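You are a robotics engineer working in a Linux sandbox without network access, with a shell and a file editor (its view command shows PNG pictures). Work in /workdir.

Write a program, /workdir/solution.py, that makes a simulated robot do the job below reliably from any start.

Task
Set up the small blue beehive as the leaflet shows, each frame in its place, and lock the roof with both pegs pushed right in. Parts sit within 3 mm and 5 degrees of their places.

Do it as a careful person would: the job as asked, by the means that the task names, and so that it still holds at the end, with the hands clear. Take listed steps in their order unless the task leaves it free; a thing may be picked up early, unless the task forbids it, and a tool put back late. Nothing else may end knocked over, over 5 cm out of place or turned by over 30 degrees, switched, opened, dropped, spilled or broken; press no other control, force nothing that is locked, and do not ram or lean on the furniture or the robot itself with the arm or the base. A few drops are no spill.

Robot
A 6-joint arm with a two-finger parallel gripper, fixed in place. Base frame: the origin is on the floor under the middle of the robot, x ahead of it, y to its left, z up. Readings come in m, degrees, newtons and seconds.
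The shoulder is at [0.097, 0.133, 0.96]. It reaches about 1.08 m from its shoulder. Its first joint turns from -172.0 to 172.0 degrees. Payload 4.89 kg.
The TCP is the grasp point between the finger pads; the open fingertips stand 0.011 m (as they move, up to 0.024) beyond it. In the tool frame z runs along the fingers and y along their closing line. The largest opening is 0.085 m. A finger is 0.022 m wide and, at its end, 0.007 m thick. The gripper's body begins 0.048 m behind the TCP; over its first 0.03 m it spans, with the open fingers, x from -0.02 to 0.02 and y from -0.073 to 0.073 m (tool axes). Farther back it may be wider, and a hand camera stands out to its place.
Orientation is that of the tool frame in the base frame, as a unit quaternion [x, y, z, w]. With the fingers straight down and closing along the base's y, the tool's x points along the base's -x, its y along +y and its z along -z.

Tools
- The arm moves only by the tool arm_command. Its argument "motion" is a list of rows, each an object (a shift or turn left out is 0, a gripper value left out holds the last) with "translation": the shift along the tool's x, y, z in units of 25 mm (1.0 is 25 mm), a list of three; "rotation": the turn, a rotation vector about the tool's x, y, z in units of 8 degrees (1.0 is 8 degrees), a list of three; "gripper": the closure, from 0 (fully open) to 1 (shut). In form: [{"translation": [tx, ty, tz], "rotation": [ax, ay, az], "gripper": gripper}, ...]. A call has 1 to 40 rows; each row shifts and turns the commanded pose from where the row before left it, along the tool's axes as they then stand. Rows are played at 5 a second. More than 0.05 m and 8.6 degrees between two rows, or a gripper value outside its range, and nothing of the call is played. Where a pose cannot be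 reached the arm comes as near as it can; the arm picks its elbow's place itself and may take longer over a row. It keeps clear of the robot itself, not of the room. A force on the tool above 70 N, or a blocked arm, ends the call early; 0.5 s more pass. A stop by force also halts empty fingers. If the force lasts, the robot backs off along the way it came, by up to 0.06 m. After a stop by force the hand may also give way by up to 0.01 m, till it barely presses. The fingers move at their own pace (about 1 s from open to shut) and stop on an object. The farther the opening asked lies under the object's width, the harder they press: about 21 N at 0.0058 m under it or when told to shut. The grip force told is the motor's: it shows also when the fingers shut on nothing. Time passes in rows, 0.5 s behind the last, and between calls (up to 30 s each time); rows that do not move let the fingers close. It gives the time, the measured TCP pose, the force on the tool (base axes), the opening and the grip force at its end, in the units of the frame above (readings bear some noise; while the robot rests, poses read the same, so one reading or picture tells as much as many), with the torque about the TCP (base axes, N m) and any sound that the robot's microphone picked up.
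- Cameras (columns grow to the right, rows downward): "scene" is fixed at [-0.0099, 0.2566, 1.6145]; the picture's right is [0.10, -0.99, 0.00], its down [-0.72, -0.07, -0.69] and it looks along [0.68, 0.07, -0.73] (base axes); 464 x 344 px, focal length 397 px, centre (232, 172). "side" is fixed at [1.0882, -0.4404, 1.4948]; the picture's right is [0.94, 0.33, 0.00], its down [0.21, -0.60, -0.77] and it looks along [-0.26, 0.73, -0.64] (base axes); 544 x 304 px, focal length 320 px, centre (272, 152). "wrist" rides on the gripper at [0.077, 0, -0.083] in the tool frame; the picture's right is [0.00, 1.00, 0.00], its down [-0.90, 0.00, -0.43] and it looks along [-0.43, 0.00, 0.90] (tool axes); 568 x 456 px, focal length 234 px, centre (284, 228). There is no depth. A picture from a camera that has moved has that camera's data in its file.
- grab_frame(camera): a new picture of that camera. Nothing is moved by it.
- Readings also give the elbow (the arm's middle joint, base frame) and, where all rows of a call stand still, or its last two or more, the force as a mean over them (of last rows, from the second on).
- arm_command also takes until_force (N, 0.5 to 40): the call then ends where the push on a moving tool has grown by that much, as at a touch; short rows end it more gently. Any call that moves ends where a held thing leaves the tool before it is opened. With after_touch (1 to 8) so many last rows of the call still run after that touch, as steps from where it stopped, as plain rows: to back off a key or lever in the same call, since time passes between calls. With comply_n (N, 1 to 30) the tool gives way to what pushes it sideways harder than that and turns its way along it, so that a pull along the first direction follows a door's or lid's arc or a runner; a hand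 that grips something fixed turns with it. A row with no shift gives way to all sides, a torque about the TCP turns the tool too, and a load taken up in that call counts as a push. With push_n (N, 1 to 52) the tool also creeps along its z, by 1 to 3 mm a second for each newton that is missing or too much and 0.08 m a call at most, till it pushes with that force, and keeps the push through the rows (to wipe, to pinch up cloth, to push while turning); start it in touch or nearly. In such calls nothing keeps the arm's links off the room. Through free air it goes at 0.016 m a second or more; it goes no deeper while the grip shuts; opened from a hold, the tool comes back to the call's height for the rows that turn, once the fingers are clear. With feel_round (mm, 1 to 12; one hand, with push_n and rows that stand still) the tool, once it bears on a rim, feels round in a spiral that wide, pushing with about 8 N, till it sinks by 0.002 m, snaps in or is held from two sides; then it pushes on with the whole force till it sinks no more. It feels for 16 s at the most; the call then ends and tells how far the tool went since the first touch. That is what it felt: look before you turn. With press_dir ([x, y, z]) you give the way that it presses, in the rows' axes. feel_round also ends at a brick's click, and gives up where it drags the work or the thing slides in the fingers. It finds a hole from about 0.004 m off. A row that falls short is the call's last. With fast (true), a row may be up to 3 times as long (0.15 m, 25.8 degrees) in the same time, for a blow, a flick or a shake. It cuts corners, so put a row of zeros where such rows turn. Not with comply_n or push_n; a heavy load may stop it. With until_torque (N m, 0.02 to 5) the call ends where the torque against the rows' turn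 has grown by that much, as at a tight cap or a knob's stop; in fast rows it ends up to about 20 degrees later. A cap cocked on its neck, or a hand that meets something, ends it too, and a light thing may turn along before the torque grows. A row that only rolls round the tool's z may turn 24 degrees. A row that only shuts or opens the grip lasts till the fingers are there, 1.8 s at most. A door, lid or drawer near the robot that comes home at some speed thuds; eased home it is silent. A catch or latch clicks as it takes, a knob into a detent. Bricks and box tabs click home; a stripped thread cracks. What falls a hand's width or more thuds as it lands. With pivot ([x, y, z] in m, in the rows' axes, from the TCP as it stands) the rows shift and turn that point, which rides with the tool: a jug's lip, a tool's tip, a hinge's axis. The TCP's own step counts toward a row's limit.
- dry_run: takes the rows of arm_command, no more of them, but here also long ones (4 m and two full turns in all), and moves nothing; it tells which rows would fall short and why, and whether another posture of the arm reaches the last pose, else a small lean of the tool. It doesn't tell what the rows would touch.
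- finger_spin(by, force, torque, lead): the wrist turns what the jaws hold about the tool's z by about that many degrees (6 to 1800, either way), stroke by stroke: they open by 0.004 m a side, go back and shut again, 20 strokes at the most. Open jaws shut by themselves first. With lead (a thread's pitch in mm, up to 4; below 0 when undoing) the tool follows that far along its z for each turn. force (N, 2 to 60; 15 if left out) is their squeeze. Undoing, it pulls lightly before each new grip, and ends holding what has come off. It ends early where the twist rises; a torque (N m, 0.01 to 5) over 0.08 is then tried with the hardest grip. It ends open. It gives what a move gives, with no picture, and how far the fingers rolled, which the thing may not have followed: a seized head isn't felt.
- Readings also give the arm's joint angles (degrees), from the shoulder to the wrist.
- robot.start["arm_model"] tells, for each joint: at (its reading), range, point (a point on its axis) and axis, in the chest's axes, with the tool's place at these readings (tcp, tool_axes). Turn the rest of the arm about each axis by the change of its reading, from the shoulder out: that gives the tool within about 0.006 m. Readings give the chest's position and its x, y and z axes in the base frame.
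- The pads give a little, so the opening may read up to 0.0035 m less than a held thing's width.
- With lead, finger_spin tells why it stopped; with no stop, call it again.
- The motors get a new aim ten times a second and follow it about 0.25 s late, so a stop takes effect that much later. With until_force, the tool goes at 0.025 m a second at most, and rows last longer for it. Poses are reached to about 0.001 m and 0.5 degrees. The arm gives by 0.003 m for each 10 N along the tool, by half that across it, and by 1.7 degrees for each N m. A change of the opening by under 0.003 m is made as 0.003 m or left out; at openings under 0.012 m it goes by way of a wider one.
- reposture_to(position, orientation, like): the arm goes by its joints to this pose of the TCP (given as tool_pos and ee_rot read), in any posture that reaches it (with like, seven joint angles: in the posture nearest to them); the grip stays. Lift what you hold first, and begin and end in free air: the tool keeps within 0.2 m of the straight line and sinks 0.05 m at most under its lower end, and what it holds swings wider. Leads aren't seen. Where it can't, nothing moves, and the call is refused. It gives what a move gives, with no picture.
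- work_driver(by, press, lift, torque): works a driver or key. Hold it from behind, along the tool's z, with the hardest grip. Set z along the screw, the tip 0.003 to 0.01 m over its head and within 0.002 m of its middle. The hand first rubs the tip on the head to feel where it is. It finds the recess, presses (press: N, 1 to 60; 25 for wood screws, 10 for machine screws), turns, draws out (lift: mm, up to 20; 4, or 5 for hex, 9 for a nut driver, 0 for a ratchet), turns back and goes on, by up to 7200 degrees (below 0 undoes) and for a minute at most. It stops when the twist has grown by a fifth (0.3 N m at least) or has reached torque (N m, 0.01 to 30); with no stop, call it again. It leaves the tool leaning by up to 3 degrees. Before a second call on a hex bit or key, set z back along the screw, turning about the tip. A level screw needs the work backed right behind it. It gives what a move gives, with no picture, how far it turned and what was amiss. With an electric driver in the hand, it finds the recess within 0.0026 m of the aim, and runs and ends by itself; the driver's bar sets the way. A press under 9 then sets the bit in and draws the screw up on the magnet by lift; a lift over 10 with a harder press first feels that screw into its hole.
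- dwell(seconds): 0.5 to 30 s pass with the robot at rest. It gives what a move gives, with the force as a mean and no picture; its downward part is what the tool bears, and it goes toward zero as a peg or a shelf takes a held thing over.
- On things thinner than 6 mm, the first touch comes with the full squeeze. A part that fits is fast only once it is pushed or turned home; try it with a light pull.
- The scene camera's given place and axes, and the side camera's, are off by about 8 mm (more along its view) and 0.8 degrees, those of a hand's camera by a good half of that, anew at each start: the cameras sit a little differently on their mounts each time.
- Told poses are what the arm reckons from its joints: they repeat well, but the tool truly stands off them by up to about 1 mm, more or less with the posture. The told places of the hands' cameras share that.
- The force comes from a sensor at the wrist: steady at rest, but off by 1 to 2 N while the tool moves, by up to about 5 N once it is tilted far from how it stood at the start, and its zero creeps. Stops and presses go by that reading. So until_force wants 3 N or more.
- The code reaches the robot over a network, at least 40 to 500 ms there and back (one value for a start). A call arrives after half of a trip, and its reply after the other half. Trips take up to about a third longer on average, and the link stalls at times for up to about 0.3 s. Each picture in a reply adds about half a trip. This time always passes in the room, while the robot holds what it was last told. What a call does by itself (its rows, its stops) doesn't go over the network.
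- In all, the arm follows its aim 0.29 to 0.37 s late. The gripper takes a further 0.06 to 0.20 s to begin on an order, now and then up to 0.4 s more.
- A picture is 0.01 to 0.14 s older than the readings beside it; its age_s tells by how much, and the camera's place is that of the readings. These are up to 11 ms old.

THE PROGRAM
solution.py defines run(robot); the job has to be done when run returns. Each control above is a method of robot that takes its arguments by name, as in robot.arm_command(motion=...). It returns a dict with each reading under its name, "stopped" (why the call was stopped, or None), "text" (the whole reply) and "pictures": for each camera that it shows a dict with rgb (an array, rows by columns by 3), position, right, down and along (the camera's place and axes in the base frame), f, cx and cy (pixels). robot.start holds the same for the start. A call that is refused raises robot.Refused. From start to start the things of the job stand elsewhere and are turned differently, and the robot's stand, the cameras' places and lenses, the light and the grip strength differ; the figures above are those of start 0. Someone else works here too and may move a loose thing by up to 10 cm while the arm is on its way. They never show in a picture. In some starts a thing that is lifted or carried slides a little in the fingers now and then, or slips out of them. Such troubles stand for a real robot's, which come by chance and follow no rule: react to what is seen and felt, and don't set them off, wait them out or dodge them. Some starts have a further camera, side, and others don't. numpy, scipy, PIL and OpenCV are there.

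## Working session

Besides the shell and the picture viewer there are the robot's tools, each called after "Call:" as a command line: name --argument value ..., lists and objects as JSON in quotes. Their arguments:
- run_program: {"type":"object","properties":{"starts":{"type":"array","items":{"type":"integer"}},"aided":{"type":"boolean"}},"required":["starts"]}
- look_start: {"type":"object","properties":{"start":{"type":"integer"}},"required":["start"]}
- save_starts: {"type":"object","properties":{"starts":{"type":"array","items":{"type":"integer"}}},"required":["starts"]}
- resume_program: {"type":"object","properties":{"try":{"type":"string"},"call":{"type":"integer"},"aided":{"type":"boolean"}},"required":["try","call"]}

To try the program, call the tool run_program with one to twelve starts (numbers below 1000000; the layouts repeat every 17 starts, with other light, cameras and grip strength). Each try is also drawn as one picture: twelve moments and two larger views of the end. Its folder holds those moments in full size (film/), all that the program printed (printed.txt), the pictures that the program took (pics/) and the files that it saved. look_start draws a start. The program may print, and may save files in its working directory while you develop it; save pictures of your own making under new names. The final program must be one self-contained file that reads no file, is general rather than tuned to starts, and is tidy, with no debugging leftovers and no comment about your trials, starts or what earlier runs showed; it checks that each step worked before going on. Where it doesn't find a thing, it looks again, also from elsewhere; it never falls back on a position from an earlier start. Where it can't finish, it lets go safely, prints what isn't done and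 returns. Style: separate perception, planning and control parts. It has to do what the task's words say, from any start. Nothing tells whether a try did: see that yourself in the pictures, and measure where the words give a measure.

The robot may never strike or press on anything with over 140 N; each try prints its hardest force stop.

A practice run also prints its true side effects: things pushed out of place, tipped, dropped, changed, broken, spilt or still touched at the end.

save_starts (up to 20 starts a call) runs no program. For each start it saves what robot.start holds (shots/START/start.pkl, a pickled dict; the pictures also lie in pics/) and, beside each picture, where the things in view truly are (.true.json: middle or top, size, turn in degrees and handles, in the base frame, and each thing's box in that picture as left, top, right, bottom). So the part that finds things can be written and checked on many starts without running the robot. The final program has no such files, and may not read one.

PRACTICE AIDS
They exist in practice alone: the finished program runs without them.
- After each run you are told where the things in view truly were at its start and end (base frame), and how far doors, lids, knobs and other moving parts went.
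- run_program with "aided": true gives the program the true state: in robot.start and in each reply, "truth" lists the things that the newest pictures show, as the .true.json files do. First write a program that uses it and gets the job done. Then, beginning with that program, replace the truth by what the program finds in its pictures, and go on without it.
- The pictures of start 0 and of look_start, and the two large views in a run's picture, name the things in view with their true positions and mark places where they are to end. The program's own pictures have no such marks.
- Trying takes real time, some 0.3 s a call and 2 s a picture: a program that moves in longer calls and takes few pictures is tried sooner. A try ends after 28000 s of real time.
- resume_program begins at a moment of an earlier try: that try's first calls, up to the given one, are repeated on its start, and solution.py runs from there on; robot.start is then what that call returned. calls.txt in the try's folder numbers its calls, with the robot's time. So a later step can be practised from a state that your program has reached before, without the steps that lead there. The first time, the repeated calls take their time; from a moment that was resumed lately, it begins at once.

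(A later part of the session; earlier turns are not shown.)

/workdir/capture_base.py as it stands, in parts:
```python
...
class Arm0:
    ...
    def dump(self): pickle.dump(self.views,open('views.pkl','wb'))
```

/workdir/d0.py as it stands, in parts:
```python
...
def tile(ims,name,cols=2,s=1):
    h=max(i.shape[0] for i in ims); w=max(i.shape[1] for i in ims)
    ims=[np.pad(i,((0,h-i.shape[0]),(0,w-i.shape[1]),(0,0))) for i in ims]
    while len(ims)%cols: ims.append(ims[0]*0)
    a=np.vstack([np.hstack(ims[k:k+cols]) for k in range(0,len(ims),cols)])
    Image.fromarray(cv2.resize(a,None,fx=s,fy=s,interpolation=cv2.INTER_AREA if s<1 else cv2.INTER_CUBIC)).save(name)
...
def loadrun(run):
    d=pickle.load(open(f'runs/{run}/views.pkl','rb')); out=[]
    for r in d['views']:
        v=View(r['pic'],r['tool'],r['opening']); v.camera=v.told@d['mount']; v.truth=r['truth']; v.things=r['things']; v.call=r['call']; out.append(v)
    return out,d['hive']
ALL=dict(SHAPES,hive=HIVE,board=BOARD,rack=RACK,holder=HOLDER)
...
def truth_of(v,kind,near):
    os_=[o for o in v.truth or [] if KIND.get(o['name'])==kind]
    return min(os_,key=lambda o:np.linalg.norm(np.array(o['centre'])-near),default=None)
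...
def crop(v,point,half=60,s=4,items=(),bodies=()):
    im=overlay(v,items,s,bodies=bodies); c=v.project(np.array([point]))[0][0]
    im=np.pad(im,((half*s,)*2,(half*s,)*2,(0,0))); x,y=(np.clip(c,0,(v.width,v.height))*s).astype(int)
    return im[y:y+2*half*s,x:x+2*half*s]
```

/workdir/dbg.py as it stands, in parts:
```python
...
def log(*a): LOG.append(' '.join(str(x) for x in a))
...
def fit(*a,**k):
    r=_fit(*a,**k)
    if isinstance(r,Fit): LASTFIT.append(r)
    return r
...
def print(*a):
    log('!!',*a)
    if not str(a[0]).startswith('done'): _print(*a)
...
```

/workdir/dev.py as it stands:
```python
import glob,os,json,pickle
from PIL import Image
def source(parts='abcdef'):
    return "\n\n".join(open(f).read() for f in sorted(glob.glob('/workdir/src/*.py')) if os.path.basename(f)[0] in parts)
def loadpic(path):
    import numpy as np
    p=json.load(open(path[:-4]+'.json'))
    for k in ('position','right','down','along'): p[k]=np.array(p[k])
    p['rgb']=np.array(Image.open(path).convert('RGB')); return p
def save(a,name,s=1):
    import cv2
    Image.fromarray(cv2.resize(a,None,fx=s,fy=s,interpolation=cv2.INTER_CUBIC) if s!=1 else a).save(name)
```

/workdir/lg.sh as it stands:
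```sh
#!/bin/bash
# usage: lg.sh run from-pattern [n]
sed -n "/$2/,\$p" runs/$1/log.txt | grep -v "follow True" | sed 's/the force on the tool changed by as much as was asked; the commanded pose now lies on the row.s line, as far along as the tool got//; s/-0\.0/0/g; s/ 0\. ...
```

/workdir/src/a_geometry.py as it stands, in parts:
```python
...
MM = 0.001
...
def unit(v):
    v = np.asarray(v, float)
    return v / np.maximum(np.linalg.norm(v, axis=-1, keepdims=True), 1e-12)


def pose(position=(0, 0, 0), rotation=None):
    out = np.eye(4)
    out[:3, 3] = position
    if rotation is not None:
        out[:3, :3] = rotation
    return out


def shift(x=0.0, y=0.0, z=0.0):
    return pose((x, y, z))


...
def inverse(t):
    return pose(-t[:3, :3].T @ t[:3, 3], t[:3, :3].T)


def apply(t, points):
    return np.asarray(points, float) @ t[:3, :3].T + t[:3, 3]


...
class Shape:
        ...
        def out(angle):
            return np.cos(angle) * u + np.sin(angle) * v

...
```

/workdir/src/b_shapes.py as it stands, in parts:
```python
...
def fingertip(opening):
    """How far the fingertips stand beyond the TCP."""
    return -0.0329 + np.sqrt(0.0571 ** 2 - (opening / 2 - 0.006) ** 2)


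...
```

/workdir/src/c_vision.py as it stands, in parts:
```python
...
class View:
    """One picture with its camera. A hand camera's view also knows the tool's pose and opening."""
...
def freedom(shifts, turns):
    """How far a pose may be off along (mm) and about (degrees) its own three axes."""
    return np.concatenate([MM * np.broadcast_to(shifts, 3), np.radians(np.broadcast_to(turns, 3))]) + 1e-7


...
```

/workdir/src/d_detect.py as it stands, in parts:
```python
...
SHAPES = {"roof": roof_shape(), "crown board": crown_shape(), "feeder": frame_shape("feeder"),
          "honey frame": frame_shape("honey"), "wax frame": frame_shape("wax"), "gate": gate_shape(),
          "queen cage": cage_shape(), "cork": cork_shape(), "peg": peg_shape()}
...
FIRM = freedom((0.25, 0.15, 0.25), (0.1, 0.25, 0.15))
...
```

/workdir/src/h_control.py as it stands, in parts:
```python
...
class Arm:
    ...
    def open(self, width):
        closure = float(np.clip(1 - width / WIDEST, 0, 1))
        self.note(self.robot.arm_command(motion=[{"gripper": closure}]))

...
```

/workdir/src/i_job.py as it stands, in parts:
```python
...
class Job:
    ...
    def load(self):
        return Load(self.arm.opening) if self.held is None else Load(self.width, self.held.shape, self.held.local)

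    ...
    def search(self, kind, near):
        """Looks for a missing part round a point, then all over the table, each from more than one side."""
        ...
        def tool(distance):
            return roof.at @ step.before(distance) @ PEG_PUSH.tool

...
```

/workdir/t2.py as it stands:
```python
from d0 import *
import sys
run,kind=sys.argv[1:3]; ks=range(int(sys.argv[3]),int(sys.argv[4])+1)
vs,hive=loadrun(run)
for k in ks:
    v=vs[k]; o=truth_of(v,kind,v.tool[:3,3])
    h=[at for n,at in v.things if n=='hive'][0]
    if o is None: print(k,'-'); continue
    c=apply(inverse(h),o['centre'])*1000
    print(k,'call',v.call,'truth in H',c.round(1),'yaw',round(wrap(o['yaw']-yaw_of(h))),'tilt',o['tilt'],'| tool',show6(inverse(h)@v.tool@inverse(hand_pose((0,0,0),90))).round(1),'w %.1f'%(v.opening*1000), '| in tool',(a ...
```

```bash
cd /workdir && ./lg.sh 014_start11 "== crown" 32 150 | grep -v "track hive"; python t2.py 014_start11 "honey frame" 26 30 | cut -c1-200;  python t2.py 014_start11 "crown board" 63 70 | cut -c1-200; cat src/c_vision.py
```

```text
== crown board on the hive #192 t=388
   plan crown board on the hive cost 1.5 w20 open34 at [-284.6 -118.3 -0.2 -0.1 0 -176.4]
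   track crown board v[63] True d=[0.1 1.2 0 0 0 0] 0.93/348
   #197 feel True left=[-0.7 -0.7 0.8 -0.3 0 -0.1] F=[-0.3  0.1  0.4] M=[03 07 03]
   track crown board v[64] True d=[0.2 0 -0.1 0 0 -0.1] 0.74/298
   #199 feel True left=[-0.8 -0.5 0.9 -0.3 0 0] F=[-0.1 -0.1  0.2] M=[01 03 03]
   track crown board v[65] True d=[-0.1 0 0 0 0 0] 0.74/298
   #201 shut 20.0
   #202 feel True left=[-0.7 -0.6 0.3 0 0 0] F=[ 0.2  0.3 -1. ] M=[05  04 04]
   track_held crown board v66 firm d=[0 0 0 0 0 0] 0.22/292 0.36/290 0.36/290 0.24/295 0.44/290 0.39/294 0.39/294
   track_held crown board v67 firm d=[0 0 0 0 0 0] 0.22/292 0.38/290 0.24/295 0.34/290 0.34/292 0.34/289 0.46/289
   #209 stopped=stopped in row 10:  F=[ 1.  -0.1  1.1] M=[03  0.13 04] w=0.0195 {}
   #209 feel False left=[0 0.1 7.0 0 0.1 0] F=[ 1.  -0.1  1.1] M=[03  0.13 04]
   track_held crown board v68 firm d=[0 0 0 0 0 0] 0.25/292 0.37/289 0.23/295 0.36/290 0.47/291 0.43/288 0.33/292
   #213 stopped=stopped in row 10:  F=[ 0.2  1.  -0.2] M=[06  02 06] w=0.0195 {}
   #213 feel False left=[0.7 0.4 7.0 0 0 0.1] F=[ 0.2  1.  -0.2] M=[06  02 06]
   track_held crown board v69 firm d=[0 0 0 0 0 0] 0.26/292 0.38/290 0.25/295 0.35/289 0.46/290 0.45/289 0.35/292
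   #217 stopped=stopped in row 10:  F=[0.3 0.4 0.9] M=[01  04 04] w=0.0195 {}
   #217 feel False left=[0.4 0.5 7.0 0 0.1 0.1] F=[0.3 0.4 0.9] M=[01  04 04]
   track_held crown board v70 firm d=[0 0 0 0 0 0] 0.23/292 0.35/289 0.22/295 0.33/287 0.45/289 0.45/288 0.45/288
   #221 stopped=stopped in row 10:  F=[-0.3  0.   0.4] M=[-0.12 -0.14 03] w=0.0195 {}
   #221 feel False left=[0.3 0 7.1 0 0 0] F=[-0.3  0.   0.4] M=[-0.12 -0.14 03]
   track_held crown board v71 firm d=[0 0 0 0 0 0] 0.23/292 0.36/290 0.24/295 0.36/289 0.44/288 0.45/288 0.43/290
   #225 stopped=stopped in row 10:  F=[ 0.4 -0.3  0.8] M=[07 02 06] w=0.0195 {}
   #225 feel False left=[0.6 0.1 7.0 0 0 0] F=[ 0.4 -0.3  0.8] M=[07 02 06]
   track_held crown board v72 firm d=[0 0 0 0 0 0] 0.23/292 0.37/289 0.23/295 0.35/289 0.46/289 0.47/289 0.43/288
26 call 69 truth in H [-320.4   30.2   53.9] yaw 0 tilt 0 | tool [-321.1   29.8  183.1    0.1   -0.    -0.1] w 36.4 | in tool [ -0.1  -0.7 129.2]
27 call 72 truth in H [-320.4   30.2   53.9] yaw 0 tilt 0 | tool [-321.1   28.9  112.8    0.1    0.    -0.1] w 35.9 | in tool [-1.2 -0.7 58.9]
28 call 76 truth in H [ 36.6  -0.3 168.1] yaw 0 tilt 0 | tool [ 35.9  -1.  230.2   0.1   0.   -0. ] w 22.1 | in tool [-0.6 -0.7 62.1]
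29 call 78 truth in H [35.4  0.3 89.7] yaw 0 tilt 0 | tool [ 35.3  -1.1 151.3   0.2   0.    0. ] w 22.1 | in tool [-1.2 -0.1 61.6]
30 call 82 truth in H [35.7 -0.8 91. ] yaw 0 tilt 1 | tool [ 35.2  -1.  152.4  -0.4  -0.1   0. ] w 22.1 | in tool [-0.6 -0.3 61.3]
63 call 195 truth in H [-285.5 -118.7   14.1] yaw -177 tilt 0 | tool [-308.4 -120.1  107.9   -0.    -0.2    3.4] w 34.1 | in tool [ -0.1 -22.5  93.9]
64 call 198 truth in H [-285.5 -118.7   14.1] yaw -177 tilt 0 | tool [-308.8 -121.8   39.1   -0.    -0.2    3.4] w 34.1 | in tool [ -1.8 -23.3  25.1]
65 call 200 truth in H [-285.5 -118.7   14.1] yaw -177 tilt 0 | tool [-308.8 -121.8   39.1   -0.    -0.2    3.4] w 34.1 | in tool [ -1.8 -23.3  25.1]
66 call 205 truth in H [  0.9  -1.9 196. ] yaw 5 tilt 1 | tool [  22.8    0.8  220.4    0.5   -0.  -179.8] w 19.5 | in tool [ -2.6 -22.   24.3]
67 call 207 truth in H [  0.6  -2.7 140. ] yaw 5 tilt 1 | tool [  23.4    0.2  164.5    0.5   -0.1 -179.9] w 19.5 | in tool [ -2.8 -22.9  24.4]
68 call 211 truth in H [  0.9  -2.  140.1] yaw 5 tilt 0 | tool [  23.2    0.7  164.2    0.1   -0.  -179.9] w 19.5 | in tool [ -2.6 -22.4  24.1]
69 call 215 truth in H [  1.   -2.1 140.1] yaw 5 tilt 0 | tool [  23.5    0.5  164.1    0.1   -0.  -179.9] w 19.5 | in tool [ -2.6 -22.5  24. ]
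70 call 219 truth in H [  1.1  -2.1 139.1] yaw 5 tilt 0 | tool [  22.9    1.1  163.4    0.1    0.  -179.9] w 19.5 | in tool [ -3.2 -21.8  24.3]
# ======================================================================================
# Perception: pictures, and shapes fitted to their edges
# ======================================================================================

DIRECTIONS = 12


class View:
    """One picture with its camera. A hand camera's view also knows the tool's pose and opening."""

    def __init__(self, picture, tool=None, opening=None):
        self.rgb = np.ascontiguousarray(picture["rgb"][..., :3]).astype(np.uint8)
        self.height, self.width = self.rgb.shape[:2]
        self.focal = float(picture["f"])
        self.centre = np.array([picture["cx"], picture["cy"]], float) - 0.5
        self.told = self.camera = camera_pose(picture)
        self.tool, self.opening = tool, opening
        red, green, blue = np.moveaxis(self.rgb.astype(np.float32), 2, 0)
        channels = np.dstack([(red + green + blue) / 3, 1.1 * (red - green), 0.9 * ((red + green) / 2 - blue)])
        self.signal = cv2.GaussianBlur(channels, (0, 0), 0.7)
        self.edge_maps = {}

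    @property
    def eye(self):
        return self.camera[:3, 3]

    def project(self, points):
        """Pixels of points in the base frame, and whether each lies inside the picture."""
        local = apply(inverse(self.camera), points)
        pixels = self.centre + self.focal * local[..., :2] / np.maximum(local[..., 2:], 1e-3)
        inside = ((local[..., 2] > 0.01) & (pixels >= 3).all(-1)
                  & (pixels[..., 0] <= self.width - 4) & (pixels[..., 1] <= self.height - 4))
        return pixels, inside

    def on_level(self, pixels, height):
        """Where the rays through these pixels meet a level plane."""
        flat = (np.asarray(pixels, float) - self.centre) / self.focal
        rays = np.concatenate([flat, np.ones_like(flat[..., :1])], -1) @ self.camera[:3, :3].T
        return self.eye + rays * ((height - self.eye[2]) / np.minimum(rays[..., 2:], -1e-3))

    def open_sight(self):
        """A picture that is 1 where the room shows, and 0 at its own border and where the hand is in the way."""
        mask = np.zeros((self.height, self.width), np.uint8)
        mask[3:-3, 3:-3] = 1
        for solid in hand_solids(round(self.opening / MM)) if self.tool is not None else ():
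            cv2.fillConvexPoly(mask, cv2.convexHull(np.rint(self.project(apply(self.tool, solid.corners))[0])
                                                    .astype(np.int32)), 0)
        return cv2.erode(mask, np.ones((7, 7), np.uint8)).astype(np.float32)

    def sees(self, points, bodies=()):
        """Which points are in the picture, with neither the hand nor one of the bodies before them."""
        seen = self.project(points)[1]
        if self.tool is not None:
            seen[seen] = ~hidden(self.eye, points[seen], [(hand_solids(round(self.opening / MM)), self.tool)], 1 * MM)
        seen[seen] = ~hidden(self.eye, points[seen], bodies)
        return seen

    def edge_map(self, slack):
        if slack not in self.edge_maps:
            self.edge_maps[slack] = edge_layers(edge_field(self.signal), slack)
        return self.edge_maps[slack]


def edge_field(signal):
    """The edges in a picture as complex numbers: the size tells how clear one is, the angle is twice its normal's.

    Only thin, well aligned edges count, so that wood grain and soft shadows do not.
    """
    fine = signal - cv2.GaussianBlur(signal, (0, 0), 3.0)
    dx, dy = cv2.Sobel(fine, -1, 1, 0, scale=0.25), cv2.Sobel(fine, -1, 0, 1, scale=0.25)
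    real, imaginary = (cv2.GaussianBlur(cv2.transform(part, np.ones((1, 3))), (0, 0), 1.0)
                       for part in (dx * dx - dy * dy, 2 * dx * dy))
    energy = np.hypot(real, imaginary)
    floor = 2.0 * np.sqrt(np.median(energy[::3, ::3])) + 0.02 * cv2.blur(signal[..., 0], (5, 5)) + 0.5
    return (real + 1j * imaginary) / (energy + floor ** 2)


def edge_layers(field, slack):
    """For each of a fan of directions, how clear an edge of that direction runs within some pixels of each pixel."""
    clear = np.abs(field) + 1e-6
    disc = cv2.getStructuringElement(cv2.MORPH_ELLIPSE, (2 * slack + 1, 2 * slack + 1))
    layers = []
    for angle in np.arange(DIRECTIONS) * 2 * np.pi / DIRECTIONS:
        aligned = 0.5 + (field.real * float(np.cos(angle)) + field.imag * float(np.sin(angle))) / (2 * clear)
        layer = (255 * clear * np.square(np.square(aligned))).astype(np.uint8)
        layers.append(cv2.GaussianBlur(cv2.dilate(layer, disc), (0, 0), 0.5 + 0.5 * slack) if slack else layer)
    return np.stack(layers)


def layer_of(normals):
    return np.rint(np.arctan2(normals[:, 1], normals[:, 0]) * DIRECTIONS / np.pi).astype(int) % DIRECTIONS


def sample(image, pixels):
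    """The image's values at these pixels, interpolated."""
    flat = np.asarray(pixels, np.float32).reshape(-1, 2)
    padded = np.zeros((-(-max(len(flat), 1) // 512) * 512, 2), np.float32)
    padded[:len(flat)] = flat
    values = cv2.remap(image, padded.reshape(-1, 512, 2), None, cv2.INTER_LINEAR, borderMode=cv2.BORDER_REPLICATE)
    return values.reshape(len(padded), -1)[:len(flat)].reshape(np.shape(pixels)[:-1] + image.shape[2:])


def edge_points(view, shape, at, bodies=()):
    """The shape's edge points that the view shows: their numbers, pixels and normals in the picture."""
    index = np.flatnonzero(shape.facing(apply(inverse(at), view.eye)))
    index = index[view.sees(apply(at, shape.points[index]), [(shape.solids, at), *bodies])]
    pixels = view.project(apply(at, shape.points[index]))[0]
    ahead = view.project(apply(at, shape.points[index] + 0.2 * MM * shape.tangents[index]))[0]
    along = unit(ahead - pixels)
    return index, pixels, np.column_stack([-along[:, 1], along[:, 0]])


def crowded(pixels, normals, edges):
    """Points that have another edge running so close beside them that the two would blur into one."""
    out = np.zeros(len(pixels), bool)
    if len(pixels) > 1:
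        i, j = cKDTree(pixels).query_pairs(4.0, output_type="ndarray").T
        apart = np.abs(np.einsum("ij,ij->i", pixels[i] - pixels[j], normals[i]))
        close = ((edges[i] != edges[j]) & (np.abs(np.einsum("ij,ij->i", normals[i], normals[j])) > 0.95)
                 & (apart > 0.6) & (apart < 2.5))
        out[i[close]] = out[j[close]] = True
    return out


def nearest_edges(view, pixels, normals, edges, reach):
    """For each point, how far along its normal the picture's edge lies, and how clear that edge is (0 to 1)."""
    steps = np.arange(-np.ceil(reach) - 1.5, np.ceil(reach) + 1.75, 0.5)
    along = np.column_stack([normals[:, 1], -normals[:, 0]])
    line = pixels[:, None] + steps[None, :, None] * normals[:, None]
    profile = sum(sample(view.signal, line + side * along[:, None]) for side in (-1.0, 0.0, 1.0)) / 3
    slope = profile[:, 4:] - profile[:, :-4]
    pooled, count = slope.copy(), np.ones(len(pixels))
    joined = (edges[1:] == edges[:-1]) & (np.linalg.norm(np.diff(pixels, axis=0), axis=1) < 12)
    pooled[1:][joined] += slope[:-1][joined]
    pooled[:-1][joined] += slope[1:][joined]
    count[1:] += joined
    count[:-1] += joined
    strength = np.linalg.norm(pooled, axis=2) / count[:, None]
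    before, here, after = strength[:, :-2], strength[:, 1:-1], strength[:, 2:]
    offsets = steps[3:-3] + 0.25 * (before - after) / np.minimum(before - 2 * here + after, -1e-6)
    floor = 4.0 + 0.04 * profile[:, :, 0].mean(1, keepdims=True)
    clear = here ** 2 / (here ** 2 + floor ** 2)
    peaks = (here >= before) & (here > after)
    merit = np.where(peaks, clear * np.sqrt(here) * np.exp(-0.5 * (offsets / (0.7 * reach)) ** 2), 0.0)
    best = (np.arange(len(pixels)), merit.argmax(1))
    found = merit[best] > 0
    return np.where(found, offsets[best], 0.0), np.where(found, clear[best], 0.0)


def motion_terms(view, points, normals):
    """How the points (base frame) move along their normals in the picture, per metre of shift in the base frame."""
    local = apply(inverse(view.camera), points)
    scale = view.focal / local[:, 2:]
    inward = -np.einsum("ij,ij->i", normals, local[:, :2])[:, None] / local[:, 2:]
    return scale * np.hstack([normals, inward]) @ view.camera[:3, :3].T


def twist_terms(frame, points, terms):
    """The same for a twist of the points in the given frame's own axes."""
    local_terms = terms @ frame[:3, :3]
    return np.hstack([local_terms, np.cross(apply(inverse(frame), points), local_terms)])


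def freedom(shifts, turns):
    """How far a pose may be off along (mm) and about (degrees) its own three axes."""
    return np.concatenate([MM * np.broadcast_to(shifts, 3), np.radians(np.broadcast_to(turns, 3))]) + 1e-7


STANDING = freedom((30, 30, 0.4), (0.1, 0.1, 20))
MOUNT_FREEDOM = freedom(5, 0.6)
POSTURE_FREEDOM = freedom(0.3, 0.04)


class Fit:
    """A fitted pose. Support is the share of the edge points in view that found their edge."""

    def __init__(self, at, support, count, spread):
        self.at, self.support, self.count, self.spread = at, support, count, spread
        self.evidence = (support - 0.5) * count

    def good(self, support=0.5, count=20):
        return self.support >= support and self.count >= count


def fit(shape, views, at, free=STANDING, reaches=(4, 3, 2, 1.5, 1.5), bodies=(), frame=None, mount=None):
    """Moves the shape until its edges lie on those in the views.

    `free` tells how far it may move in the axes of `frame` (if not given, a level frame at its middle).
    If `mount` is given, a correction of the hand camera's told place, that is fitted too, and both are returned.
    """
    frame = pose(apply(at, shape.middle)) if frame is None else frame
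    in_frame, moved = inverse(frame) @ at, np.eye(4)
    size = 6 if mount is None else 12 + 6 * len(views)
    spreads = free if mount is None else np.concatenate([free, MOUNT_FREEDOM] + [POSTURE_FREEDOM] * len(views))
    postures = np.zeros((len(views), 6))
    result = Fit(at, 0.0, 0, free)
    for reach in reaches:
        rows, misses, weights = [], [], []
        for k, view in enumerate(views):
            if mount is not None:
                view.camera = view.told @ mount @ twist(postures[k])
            index, pixels, normals = edge_points(view, shape, at, bodies)
            if len(index) < 3:
                continue
            edges = shape.edges[index]
            miss, clear = nearest_edges(view, pixels, normals, edges, reach)
            points = apply(at, shape.points[index])
            terms = motion_terms(view, points, normals)
            row = np.zeros((len(index), size))
            row[:, :6] = twist_terms(frame @ moved, points, terms)
            if mount is not None:
                row[:, 6:12] = row[:, 12 + 6 * k:18 + 6 * k] = -twist_terms(view.camera, points, terms)
            rows.append(row)
            misses.append(miss)
            weights.append(np.column_stack([clear, np.where(crowded(pixels, normals, edges), 0.2, 1.0)
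                                            / np.sqrt(np.bincount(edges)[edges])]))
        if not rows:
            break
        rows, misses, (clear, share) = np.vstack(rows), np.concatenate(misses), np.vstack(weights).T
        state = untwist(moved)
        if mount is not None:
            state = np.concatenate([state, untwist(mount), postures.ravel()])
        step, left = np.zeros(size), misses
        for scale in np.geomspace(reach, max(0.3 * reach, 0.45), 4):
            weight = clear * share / (1 + (left / scale) ** 2) ** 2 / 0.4 ** 2
            normal = rows.T @ (rows * weight[:, None]) + np.diag(spreads ** -2.0)
            step = np.linalg.solve(normal, rows.T @ (weight * misses) - state / spreads ** 2)
            left = misses - rows @ step
        moved = moved @ twist(step[:6])
        at = frame @ moved @ in_frame
        if mount is not None:
            mount = mount @ twist(step[6:12])
            postures += step[12:].reshape(-1, 6)
        result = Fit(at, float(np.mean((clear > 0.4) & (np.abs(left) < 1.0))), len(left),
                     np.sqrt(np.diag(np.linalg.inv(normal))[:6]))
    if mount is None:
        return result
    for view in views:
        view.camera = view.told @ mount
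    return result, mount


def check(shape, views, at, bodies=()):
    """How well the views bear out a pose as it is."""
    return fit(shape, views, at, freedom(0.3, 0.1), (2,), bodies)


def edge_scores(shape, views, at, offsets, slack, bodies=(), most=160):
    """How well the shape's edges, as seen at one pose, match the views when moved to each of many poses near it."""
    total, count = np.zeros(len(offsets)), 0
    for view in views:
        index, _, normals = edge_points(view, shape, at, bodies)
        if len(index) < 8:
            continue
        keep = np.linspace(0, len(index) - 1, min(most, len(index))).astype(int)
        layer = layer_of(normals[keep])
        moved = inverse(view.camera) @ at @ offsets
        local = np.einsum("kij,nj->kni", moved[:, :3, :3], shape.points[index[keep]]) + moved[:, None, :3, 3]
        pixels = np.rint(view.centre + view.focal * local[..., :2] / np.maximum(local[..., 2:], 1e-3)).astype(int)
        values = view.edge_map(slack)[layer, np.clip(pixels[..., 1], 0, view.height - 1),
                                      np.clip(pixels[..., 0], 0, view.width - 1)]
        total += values.mean(1) * len(index) / 255
        count += len(index)
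    return total / max(count, 1)


def offset_grid(xs=(0,), ys=(0,), zs=(0,), turns=(0,), axis=Z):
    """All poses made of these shifts (mm) and turns (degrees) about one axis."""
    shifts = MM * np.array(list(itertools.product(xs, ys, zs)), float)
    grid = np.repeat(np.array([turn(axis, angle) for angle in turns]), len(shifts), 0)
    grid[:, :3, 3] = np.tile(shifts, (len(turns), 1))
    return grid


def span(limit, step):
    return step * np.arange(-int(limit / step), int(limit / step) + 1)


def best_fit(shape, views, at, frame, grid, slack, free, bodies=(), tries=3):
    """Tries the shape at each move of a grid, given in a frame's axes, then fits the best matches and keeps the best."""
    in_frame = inverse(frame) @ at
    offsets = inverse(in_frame) @ grid @ in_frame
    scores = edge_scores(shape, views, at, offsets, slack, bodies)
    pixel = min(np.linalg.norm(view.eye - apply(at, shape.middle)) / view.focal for view in views)
    marks = shape.points[::max(1, len(shape.points) // 12)]
    places = np.einsum("kij,nj->kni", offsets[:, :3, :3], marks) + offsets[:, None, :3, 3]
    fits = []
    while len(fits) < tries and scores.max() >= 0:
        best = scores.argmax()
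        fits.append(fit(shape, views, at @ offsets[best], free, (slack + 2.5, 3, 2, 1.5, 1.5), bodies,
                        frame @ grid[best]))
        scores[np.linalg.norm(places - places[best], axis=2).max(1) < (2 * slack + 2) * pixel] = -1
    return max(fits, key=lambda found: found.support)


def settle(shape, views, at, shift_mm, turn_degrees, free=STANDING, bodies=(), tries=3):
    """Searches round the rough pose of a part that rests on something level, and fits it there."""
    frame = pose(apply(at, shape.middle))
    pixel = min(np.linalg.norm(view.eye - frame[:3, 3]) / view.focal for view in views) / MM
    step = max(1.5 * pixel, shift_mm / 10)
    radius = np.linalg.norm((apply(at, shape.points) - frame[:3, 3])[:, :2], axis=1).max() / MM
    turn_step = min(8.0, max(np.degrees(1.5 * step / radius), turn_degrees / 10))
    grid = offset_grid(span(shift_mm, step), span(shift_mm, step), turns=span(turn_degrees, turn_step))
    return best_fit(shape, views, at, frame, grid, int(np.clip(round(0.5 * step / pixel), 1, 4)), free, bodies, tries)
```

```bash
cd /workdir && cat > h1.py <<'EOF'
from d0 import *
import re,sys
from multiprocessing import Pool
CEN={'honey frame':(0,0,-42.5),'wax frame':(0,0,-42.5),'feeder':(0,0,-42.5),'gate':(0,0,26),'crown board':(0,0,14.5),'queen cage':(0,0,27),'cork':(0,0,11.5),'roof':(0,0,59),'peg':(0,-1.5,0)}
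def items(run):
    vs,hive=loadrun(run); out=[]; anchor=None
    for l in open(f'runs/{run}/log.txt'):
        if ' shut ' in l: anchor=None
        m=re.search(r'track_held (.*?) v(\d+) ',l)
        if not m: continue
        kind,k=m[1],int(m[2]); v=vs[k]
        if v.truth is None: continue
        i=min((i for i,(n,at) in enumerate(v.things) if n==kind),key=lambda i:np.linalg.norm(v.things[i][1][:3,3]-v.tool[:3,3]))
        at=v.things[i][1]
        if anchor is None: anchor=inverse(v.tool)@at
        bodies=[(ALL[n].solids,a) for j,(n,a) in enumerate(v.things) if j!=i]
        o=truth_of(v,kind,v.tool[:3,3])
        if o is None: continue
        out.append((run,k,kind,v,anchor,bodies,o))
    return out
def pads_of(view):
    side = view.tool[:3, 1]; ahead = unit(np.cross(side, -Z))
    return pose(apply(view.tool, (0, 0, fingertip(view.opening) - 6 * MM)), np.column_stack([ahead, side, np.cross(ahead, side)]))
def work(run):
    res=[]
    for run,k,kind,v,anchor,bodies,o in items(run):
        sh=SHAPES[kind]; at=v.tool@anchor; pads=pads_of(v); c=MM*np.array(CEN[kind])
        d=lambda a: (apply(a,c)-apply(at,c))@pads[:3,:3]*1000
        tr=(np.array(o['centre'])-apply(at,c))@pads[:3,:3]*1000
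        firm=fit(sh,[v],at,FIRM,bodies=bodies,frame=pads)
        sags=[fit(sh,[v],pads@shift(z=z*MM)@inverse(pads)@at,freedom((0.4,0.2,4),(0.3,1,0.4)),(4,3,2,1.5,1.5),bodies,pads) for z in (0,3,6)]
        sag=max(sags,key=lambda f:f.support)
        res.append((run,k,kind,tr,d(firm.at),firm.support,d(sag.at),sag.support,sag.spread[2]*1000,firm.count))
    return res
if __name__=='__main__':
    runs=[r[5:] for r in sorted(glob.glob('runs/014_*'))]
    R=sum(Pool(8).map(work,runs),[]); pickle.dump(R,open('h1.pkl','wb'))
    for kind in SHAPES:
        r=[x for x in R if x[2]==kind]; e=np.array([x[6][2]-x[3][2] for x in r]); t=np.array([x[3][2] for x in r])
        print(kind,len(r),'truth dz',np.percentile(t,[0,10,50,90,100]),'sag err',np.percentile(e,[0,10,50,90,100]),'spread %.2f'%np.median([x[8] for x in r]))
    for x in R:
        if abs(x[3][2])>2 or abs(x[6][2])>1.8: print(x[0][4:],x[1],x[2],'tr',x[3].round(1),'firm',x[4].round(1),'%.2f'%x[5],'sag',x[6].round(1),'%.2f'%x[7],x[9])
EOF
nproc; python h1.py | cut -c1-170 | head -70
```

```text
2
Still running in the background as job /tmp/bash_jobs.1000/48b5798375b5 (pid 4323).
```

```bash
free -m; ps aux --sort=-%cpu | head -8 | cut -c1-150; du -sh /workdir/runs; df -h /workdir | tail -1
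```

```text
               total        used        free      shared  buff/cache   available
Mem:            3984         816        3257          13          70        3168
Swap:              0           0           0
USER       PID %CPU %MEM    VSZ   RSS TTY      STAT START   TIME COMMAND
2.8G	/workdir/runs
/dev/vda        252G  4.3G   77G   6% /
```

```bash
kill -- -$(cat /tmp/bash_jobs.1000/48b5798375b5/pid); cd /workdir && sed -i 's/Pool(8).map(work,runs)/Pool(2).map(work,runs,1)/' h1.py && timeout 500 python h1.py | cut -c1-170 | head -70
```

```text
roof 18 truth dz [-0.98 -0.96 -0.67  3.52 10.37] sag err [-3.51 -0.59  0.62  1.27  1.29] spread 0.11
crown board 35 truth dz [-2.07 -1.06 -0.34  0.14  0.73] sag err [-0.73 -0.02  0.52  1.07  1.28] spread 0.10
feeder 23 truth dz [-1.55 -1.08 -0.33  0.55  0.85] sag err [-0.99 -0.84  0.11  0.81  1.55] spread 0.34
honey frame 62 truth dz [-1.73 -0.99 -0.28  3.19  3.82] sag err [-1.6  -0.82 -0.11  0.59  1.47] spread 0.24
wax frame 50 truth dz [-1.71 -1.12 -0.34  4.01  5.18] sag err [-2.59 -1.12 -0.17  0.39  0.83] spread 0.32
gate 12 truth dz [-1.41 -1.34 -0.64  0.19  0.44] sag err [-0.04  0.03  0.94  1.5   1.65] spread 0.15
queen cage 22 truth dz [-1.16 -0.96 -0.03  0.89  1.63] sag err [-1.19 -0.91  0.19  0.96  1.53] spread 0.40
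cork 20 truth dz [-1.21 -1.   -0.7   0.76  1.37] sag err [-1.26 -0.94  0.37  0.88  0.93] spread 0.48
peg 36 truth dz [-3.81 -2.44 -0.95 -0.05  0.97] sag err [-0.56  0.08  1.07  3.02  4.7 ] spread 0.26
start0 52 crown board tr [-0.8 -0.7 -2.1] firm [-0.  -0.6 -0.7] 0.86 sag [ 0.1 -0.4 -0.9] 0.82 293
start1 93 peg tr [ 4.8 -0.2 -3.8] firm [ 0.  -0.2  0. ] 0.76 sag [ 0.  -0.2  0.1] 0.76 54
start10 87 peg tr [ 0.3 -0.2 -2. ] firm [0.1 0.  0. ] 0.38 sag [-0.5  0.3  2.7] 0.59 56
start10 88 peg tr [ 1.4  0.1 -2.4] firm [0.1 0.  0. ] 0.38 sag [ 0.4  0.1 -0.9] 0.50 56
start11 28 honey frame tr [ 0.3 -0.7  3.8] firm [ 0.4 -0.3  0.2] 0.76 sag [ 1.  -0.5  2.2] 0.97 157
start11 29 honey frame tr [-0.4 -0.1  3.3] firm [ 0.1 -0.3  0. ] 0.83 sag [ 0.6 -0.4  2.7] 0.98 143
start11 30 honey frame tr [ 0.3 -0.3  3.1] firm [ 0.3 -0.3  0.2] 0.84 sag [ 0.6 -0.4  2.7] 1.00 143
start11 31 honey frame tr [-0.4  0.2  3.3] firm [ 0.3 -0.3  0.2] 0.83 sag [ 0.5 -0.4  2.6] 0.98 145
start11 32 honey frame tr [ 0.5 -0.4  2.6] firm [ 0.3 -0.3  0.2] 0.83 sag [ 0.5 -0.4  2.7] 1.00 143
start11 33 honey frame tr [-0.4 -0.5  3.6] firm [ 0.1 -0.3  0. ] 0.87 sag [ 0.3 -0.4  2.7] 0.98 143
start11 34 honey frame tr [0.1 0.1 3.4] firm [ 0.3 -0.3  0.2] 0.85 sag [ 0.4 -0.4  2.6] 1.00 143
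start11 35 honey frame tr [-0.6 -0.3  3.3] firm [ 0.3 -0.3  0.2] 0.83 sag [ 0.3 -0.4  2.7] 1.00 143
start11 36 honey frame tr [0.2 0.2 3.2] firm [-0.  -0.3 -0.1] 0.76 sag [ 0.8 -0.4  2.5] 1.00 145
start11 54 wax frame tr [-0.6 -0.6  4.2] firm [ 0.8 -0.1  0.3] 0.65 sag [ 0.7 -0.3  3.9] 0.84 100
start11 55 wax frame tr [-0.7  0.1  4.6] firm [ 0.2 -0.1 -0.1] 0.61 sag [ 0.7 -0.3  3.8] 0.83 98
start11 56 wax frame tr [-0.2 -1.   5.2] firm [ 0.4 -0.2  0.1] 0.51 sag [ 0.2 -0.4  2.6] 0.91 92
start16 81 peg tr [ 1.  -0.1 -2.1] firm [-0.1  0.1 -0. ] 0.48 sag [ 0.4  0.1 -0.3] 0.63 58
start2 75 roof tr [ 0.3 -0.1 10.2] firm [0.2 0.1 0. ] 0.06 sag [-0.8  0.7  6.7] 0.75 187
start2 76 roof tr [ 0.5 -0.  10.4] firm [0.1 0.1 0. ] 0.12 sag [ 0.2  0.2 10.1] 0.83 187
start2 86 peg tr [ 0.   0.5 -2.5] firm [-0.3 -0.1 -0.2] 0.62 sag [ 0.1 -0.1 -0.9] 0.84 56
start5 85 peg tr [ 1.  -0.6 -2.4] firm [-0.2 -0.1 -0.1] 0.51 sag [ 0.  -0.2  1.3] 0.70 70
start5 86 peg tr [ 1.3 -0.3 -2.8] firm [-0.1 -0.1 -0.1] 0.60 sag [ 0.3 -0.2 -0.4] 0.84 70
start5 91 peg tr [ 3.1  0.2 -3.7] firm [ 0.1 -0.1  0.1] 0.83 sag [ 0.2 -0.4  0.4] 0.93 54
start7 40 wax frame tr [-0.6 -0.1  4.9] firm [ 0.5 -0.1  0.1] 0.51 sag [ 0.8 -0.4  4.3] 0.94 101
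start7 41 wax frame tr [ 0.  -0.2  4. ] firm [ 0.5 -0.2  0.1] 0.60 sag [ 0.8 -0.4  4.2] 0.91 100
start7 42 wax frame tr [-0.   0.2  4. ] firm [ 0.6 -0.2  0.2] 0.45 sag [ 0.4 -0.5  4.6] 0.93 88
start9 35 wax frame tr [ 0.7 -0.2 -0.5] firm [ 0.2 -0.2 -0.1] 0.77 sag [ 1.7 -0.2 -1.9] 0.91 86
```

```bash
cd /workdir && cat > t3.py <<'EOF'
import pickle,sys,numpy as np
for run in sys.argv[1:]:
    d=pickle.load(open(f'runs/{run}/views.pkl','rb')); V=d['views']
    for r in V[-6:]:
        t=r['truth'] or []
        h=[o for o in t if o['name']=='hive roof']
        if not h: continue
        c=np.array(h[0]['centre']); a=np.radians(h[0]['yaw']); R=np.array([[np.cos(a),np.sin(a),0],[-np.sin(a),np.cos(a),0],[0,0,1]])
        print(run,r['call'],[(tuple((R@(np.array(o['centre'])-c)*1000).round(1).tolist()),o['yaw'],o['tilt']) for o in t if o['name']=='roof peg'])
print(t[0])
EOF
python t3.py 014_start0 014_start3 014_start6 014_start7 | cut -c1-330; ./lg.sh 014_start4 "found" 3 600; ./lg.sh 014_start0 "== right peg" 40 150
```

```text
014_start0 267 [((-53.0, -77.1, -49.0), -45.0, 7), ((55.9, -136.5, -48.0), -45.0, 0)]
014_start0 269 [((-53.0, -77.1, -49.0), -45.0, 7), ((55.2, -104.7, -47.0), -45.0, 0)]
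014_start0 274 [((-53.7, -77.8, -49.0), -45.0, 8), ((55.2, -77.8, -49.0), -45.0, 7)]
014_start0 277 [((-53.7, -77.8, -49.0), -45.0, 8), ((55.2, -77.8, -49.0), -45.0, 7)]
014_start0 282 [((-53.7, -77.8, -49.0), -45.0, 9), ((55.2, -77.8, -49.0), -45.0, 7)]
014_start0 286 [((-53.7, -77.8, -49.0), -45.0, 10), ((55.2, -77.8, -49.0), -45.0, 7)]
014_start3 252 [((-52.3, -77.8, -49.0), -45.0, 7), ((54.4, -137.9, -47.0), -45.0, 0)]
014_start3 254 [((-52.3, -77.8, -49.0), -45.0, 7), ((54.4, -105.4, -47.0), -45.0, 0)]
014_start3 259 [((-52.3, -77.8, -49.0), -45.0, 7), ((54.4, -78.5, -49.0), -45.0, 7)]
014_start3 262 [((-52.3, -77.8, -49.0), -45.0, 7), ((54.4, -78.5, -49.0), -45.0, 7)]
014_start3 267 [((-53.7, -77.8, -49.0), -45.0, 7), ((53.7, -77.8, -49.0), -46.0, 8)]
014_start3 271 [((-52.3, -77.8, -49.0), -45.0, 7), ((55.2, -77.8, -49.0), -45.0, 8)]
014_start6 277 [((-53.0, -77.1, -49.0), -45.0, 7), ((54.4, -78.5, -50.0), -45.0, 8)]
014_start6 280 [((-53.0, -77.1, -49.0), -45.0, 7), ((54.4, -78.5, -50.0), -45.0, 8)]
014_start6 285 [((-53.0, -77.1, -49.0), -45.0, 7), ((54.4, -78.5, -50.0), -45.0, 8)]
014_start6 290 [((-53.0, -77.1, -49.0), -45.0, 7), ((54.4, -77.1, -49.0), -45.0, 7)]
014_start6 295 [((-53.0, -77.1, -49.0), -45.0, 7), ((54.4, -77.1, -49.0), -45.0, 8)]
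014_start6 299 [((-53.0, -77.1, -49.0), -45.0, 7), ((54.4, -77.1, -49.0), -45.0, 8)]
014_start7 263 [((-54.4, -77.1, -49.0), -44.0, 7), ((54.4, -136.5, -47.0), -45.0, 0)]
014_start7 265 [((-54.4, -77.1, -49.0), -44.0, 7), ((54.4, -103.9, -48.0), -44.0, 1)]
014_start7 270 [((-53.7, -77.8, -49.0), -44.0, 7), ((54.4, -77.1, -49.0), -44.0, 7)]
014_start7 273 [((-53.7, -77.8, -49.0), -44.0, 7), ((54.4, -77.1, -49.0), -44.0, 7)]
014_start7 278 [((-53.7, -77.8, -49.0), -45.0, 8), ((54.4, -77.1, -49.0), -44.0, 9)]
014_start7 282 [((-53.7, -77.8, -49.0), -45.0, 9), ((54.4, -77.1, -49.0), -45.0, 8)]
{'name': 'red-marked honey frame', 'centre': [0.591, 0.42, 0.819], 'size': [0.022, 0.12, 0.085], 'yaw': -45.0, 'tilt': 0, 'foot_top_z': [0.777, 0.862]}
   found [('roof', '[247.6 53.9 -0.1 0 0 97.3]'), ('crown board', '[-270.4 -144.3 -0.2 0 0.1 -0.3]'), ('honey frame', '[-228.9 31.1 97.3 0 0 0.3]'), ('honey frame', '[-320.5 32.3 97.1 0 0 0.1]'), ('wax frame', '[-183.1 31.2 97.2 0 0 0]'), ('wax frame', '[-366.0 31.3 97.9 0 0 -0.2]'), ('cork', '[258.2 -105.7 0.1 0 0 -5.2]'), ('peg', '[105.0 -181.2 7.5 0 0 97.2]'), ('peg', '[39.2 -227.9 7.6 0 0 171.4]')] missing ['feeder', 'gate', 'queen cage']
== gate in its guides #32 t=66
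   found [('feeder', '[-275.2 31.5 96.8 0 0 0]'), ('queen cage', '[414.9 -113.9 0 0 0 19.9]'), ('rack', '[-274.8 31.1 -0.2 0 0 0.1]')] missing ['gate']
== right peg in #257 t=573
   plan right peg in cost 1.7 w16 open30 at [96.6 -178.2 7.7 0 0 125.0]
   track peg v[83] True d=[-0.1 0.3 0 0 0 -1.0] 0.69/90 0.77/90 0.64/92 0.73/92
   #262 feel True left=[-0.3 -0.3 -0.2 -0.1 0 0.3] F=[-1.  -2.3  1. ] M=[ 0.3  -0.17 -0.12]
   track peg v[84] True d=[-0.2 0.1 0 0 0 -0.5] 0.99/75
   #264 shut 16.0
   #265 feel True left=[-0.2 -0.3 -0.3 -0.1 0 0] F=[-0.7 -2.5  0.6] M=[ 0.34 -0.12 -0.14]
   track_held peg v85 firm d=[0 0 -0.1 0 0 0] 1.00/29
   track hive v[85] True d=[-0.5 -0.1 0.1 0 0 0.2] 0.95/222
   track roof v[85] True d=[0.2 -0.1 0 0 0 -0.2] 0.83/92
   track_held peg v86 firm d=[0 0 0 0 0 0] 1.00/29
   track hive v[86] True d=[0.2 0 -0.1 0 0 0] 0.92/243
   track roof v[86] True d=[0.1 0.1 0.1 0 0 0] 0.97/68
   #271 feel True left=[-1.1 0.9 0.3 0.1 -0.1 0.2] F=[-1.8 -0.3  0.3] M=[-0.12 -0.17 -0.12]
   track hive v[87] True d=[-0.1 0.6 0.2 0 0 0.1] 0.97/236
   track roof v[87] True d=[0.1 0.2 -0.1 0 0 0.1] 0.72/186
   track_placed peg v[87] True d=[0.9 0.2 0.2 -0.2 0.1 0.3] 0.96/73
   let_go True off=[0.9 -0.8 -0.8 6.8 0.1 0.3]
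!! done: right peg in
   #275 shut 0
   track hive v[88] True d=[0.1 -0.3 0.1 0 0 -0.3] 0.95/244
   track roof v[88] True d=[-0.3 0.5 -0.1 0 0 0.3] 0.87/55
   #278 feel True left=[-0.9 0.3 1.6 0.1 -0.3 0.1] F=[-1.9  0.2  1.5] M=[-0.18 06 09]
!! done: push True
   #280 shut 0
   track hive v[89] True d=[-0.1 -0.2 0 0 0 0.2] 0.94/246
   track roof v[89] True d=[0.4 1.0 0 0 0 -0.5] 0.88/58
   #283 stopped=stopped in row 21:  F=[-1.8  0.9  0.8] M=[-0.16 -0.16 -0.11] w=0.0 {}
   #283 feel False left=[-2.3 0.6 1.3 0.1 -0.2 0.4] F=[-1.8  0.9  0.8] M=[-0.16 -0.16 -0.11]
!! done: push True
```

```bash
cd /workdir && ls start0/pics; python - <<'EOF'
import json
t=json.load(open('shots/0/pics/'+sorted(__import__('os').listdir('shots/0/pics'))[2])) if 0 else None
import glob
for f in sorted(glob.glob('shots/0/pics/*.true.json')):
    t=json.load(open(f)); 
    print(f, type(t), list(t.keys()) if isinstance(t,dict) else '')
    for o in (t if isinstance(t,list) else t.get('things')):
        if 'peg' in o['name'] or 'roof' in o['name'] or 'hive' in o['name']: print(o)
    break
print(open('start0/pics/000_scene.json').read()[:900])
EOF
ls v | head -80 | tr '\n' ' '
```

```text
000_scene.json
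000_scene.png
000_side.json
000_side.png
000_wrist.json
000_wrist.png
shots/0/pics/000_scene.true.json <class 'dict'> ['time_s', 'things']
{'name': 'hive roof', 'centre': [0.914, 0.248, 0.811], 'size': [0.228, 0.162, 0.118], 'yaw': 51.0, 'tilt': 0, 'foot_top_z': [0.752, 0.87], 'box': [213, 101, 304, 178]}
{'name': 'roof peg', 'centre': [0.62, 0.25, 0.76], 'size': [0.016, 0.045, 0.016], 'yaw': -121.0, 'tilt': 0, 'foot_top_z': [0.752, 0.768], 'box': [244, 215, 257, 230]}
{'name': 'roof peg', 'centre': [0.651, 0.18, 0.76], 'size': [0.016, 0.045, 0.016], 'yaw': 79.0, 'tilt': 0, 'foot_top_z': [0.752, 0.768], 'box': [275, 206, 283, 221]}
{"position": [-0.0099, 0.2566, 1.6145], "right": [0.1008, -0.9949, 0.0], "down": [-0.7228, -0.0733, -0.6871], "along": [0.6836, 0.0693, -0.7265], "f": 397.0, "cx": 232.0, "cy": 172.0, "age_s": 0.039}
a.png a.txt b.txt c0.png c1.png c2.png c3.png c4.png c5.png c6.png g.png grid0.png grid1.png l0.png l1.png l2.png l3.png o.png o2.png s0_scene.png s0_side.png s0_wrist.png 
```

View /workdir/start0/pics/000_scene.png

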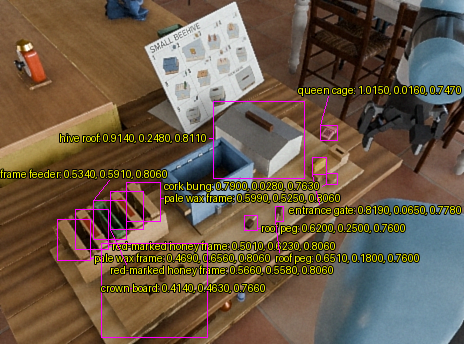

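```bash
cd /workdir && cat > c1.py <<'EOF'
from d0 import *
def one(run,ks):
    d=pickle.load(open(f'runs/{run}/views.pkl','rb')); out=[]
    for k in ks:
        r=d['views'][k]; v=View(r['pic'],r['tool'],r['opening']); v.camera=v.told@d['mount']; v.truth=r['truth']; v.things=r['things']; v.call=r['call']; out.append(v)
    return out,d['hive']
if __name__=='__main__':
    vs,H=one('014_start0',[87,89,90])
    ims=[crop(v,apply(H,(x,-0.08,0.086)),50,4) for v,x in zip(vs,(0.054,0.054,0.0))]
    vs,H=one('014_start9',[77,78,79])
    ims+=[crop(v,apply(H,(0.022,0.258,0.08)),100,2) for v in vs]
    tile(ims,'v/a.png',3)
EOF
python c1.py
```

```text
(no output)
```

View /workdir/v/a.png

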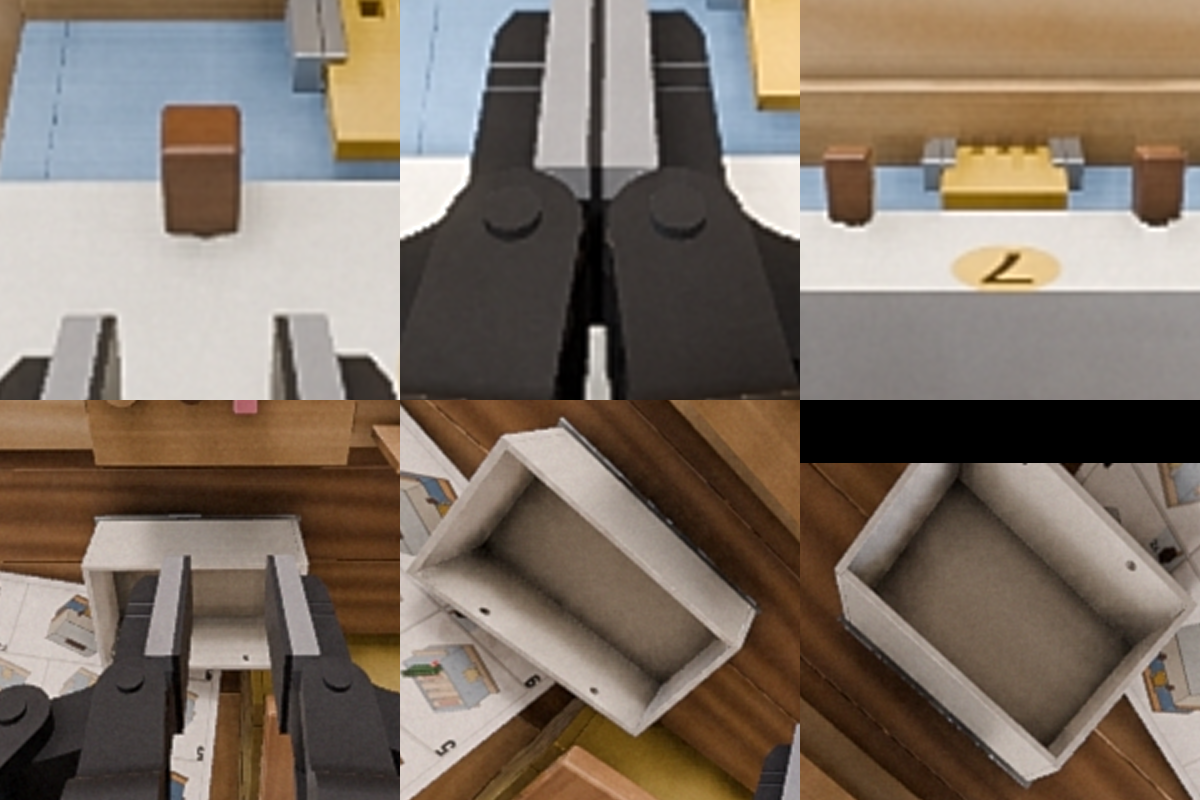

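```bash
cd /workdir && ls runs | sed 's/_start.*//' | uniq -c | tr '\n' ' '; ls runs/013* | head; for d in runs/013* runs/011* runs/010*; do echo $d; tail -25 $d/printed.txt | cut -c1-200; done | head -70; sed -n 268,276p runs/014_start0/calls.txt
```

```text
      1 002       1 003       1 004       1 005       1 006       1 007      10 008       9 009       2 010       1 011       4 012       1 013      12 014 calls.txt
film
film.png
pics
printed.txt
solution.py
runs/013_start3
start moved 0.0 dz 0.0 Fy -0.1 Fz 0.0 w 16.1  [('hive roo', [0.567, 0.305, 0.886], -45.0, 0), ('roof peg', [0.475, 0.289, 0.837], -45.0, 1), ('hive bod', [0.554, 0.292, 0.81], -45.0, 0)]
push1 moved 0.1 dz 0.0 Fy -4.2 Fz 0.5 w 16.1 
push2 moved 0.1 dz 0.0 Fy -4.0 Fz 0.4 w 16.1 
push3 moved 0.3 dz 0.1 Fy -8.6 Fz 1.2 w 16.1  [('hive roo', [0.567, 0.305, 0.886], -45.0, 0), ('roof peg', [0.475, 0.289, 0.837], -45.0, 1), ('hive bod', [0.554, 0.292, 0.81], -45.0, 0)]
push4 moved 0.8 dz 0.3 Fy -9.3 Fz 1.3 w 16.1 
push5 moved 2.0 dz 0.4 Fy -10.7 Fz 1.2 w 16.1 
push6 moved 2.2 dz 0.3 Fy -10.0 Fz 0.6 w 16.1  [('hive roo', [0.568, 0.307, 0.886], -46.0, 0), ('roof peg', [0.476, 0.291, 0.837], -45.0, 1), ('hive bod', [0.555, 0.294, 0.81], -46.0, 0)]
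open moved 2.1 dz 0.3 Fy -0.1 Fz -0.2 w 19.6  [('hive roo', [0.568, 0.307, 0.886], -46.0, 0), ('roof peg', [0.475, 0.29, 0.837], -45.0, 7), ('hive bod', [0.555, 0.294, 0.81], -46.0, 0)]
wait moved 2.1 dz 0.3 Fy -0.1 Fz -0.4 w 19.6  [('hive roo', [0.568, 0.307, 0.886], -46.0, 0), ('roof peg', [0.475, 0.29, 0.837], -45.0, 7), ('hive bod', [0.555, 0.294, 0.81], -46.0, 0)]
tip moved -17.9 dz 0.3 Fy -0.7 Fz -0.4 w 0.0 stopped in row 25: t [('hive roo', [0.568, 0.307, 0.886], -46.0, 0), ('roof peg', [0.476, 0.291, 0.837], -46.0, 1), ('hive bod', [0.555, 0.294, 0.81], -46.
back moved -39.8 dz 0.8 Fy 0.4 Fz -0.5 w 0.0  [('hive roo', [0.568, 0.307, 0.886], -46.0, 0), ('roof peg', [0.476, 0.29, 0.837], -46.0, 7), ('hive bod', [0.555, 0.294, 0.81], -46.0, 0)]
runs/011_start10
runs/010_start10
cork in the round hole: the cork is not where it was
queen cage in the slot: the queen cage does not go in
queen cage in the slot: no queen cage was found
queen cage in the slot: no queen cage was found
queen cage in the slot: no queen cage was found
queen cage in the slot: no queen cage was found
gave up: too many tries
not done: queen cage in the slot, roof on the hive, left peg in, right peg in
steps done 8 real 1149s cpu 83s
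runs/010_start3
cork in the round hole: the peg is not where it was
queen cage in the slot: the queen cage does not go in
queen cage in the slot: no queen cage was found
queen cage in the slot: no queen cage was found
queen cage in the slot: no queen cage was found
queen cage in the slot: no queen cage was found
queen cage in the slot: no queen cage was found
queen cage in the slot: no queen cage was found
gave up: too many tries
not done: queen cage in the slot, roof on the hive, left peg in, right peg in
steps done 8 real 1203s cpu 98s
268 603.5 s arm_command
269 603.7 s grab_frame
270 605.5 s arm_command
271 610.7 s arm_command
272 612.1 s arm_command
273 614.2 s arm_command
274 614.4 s grab_frame
275 616.0 s arm_command
276 619.7 s arm_command
```

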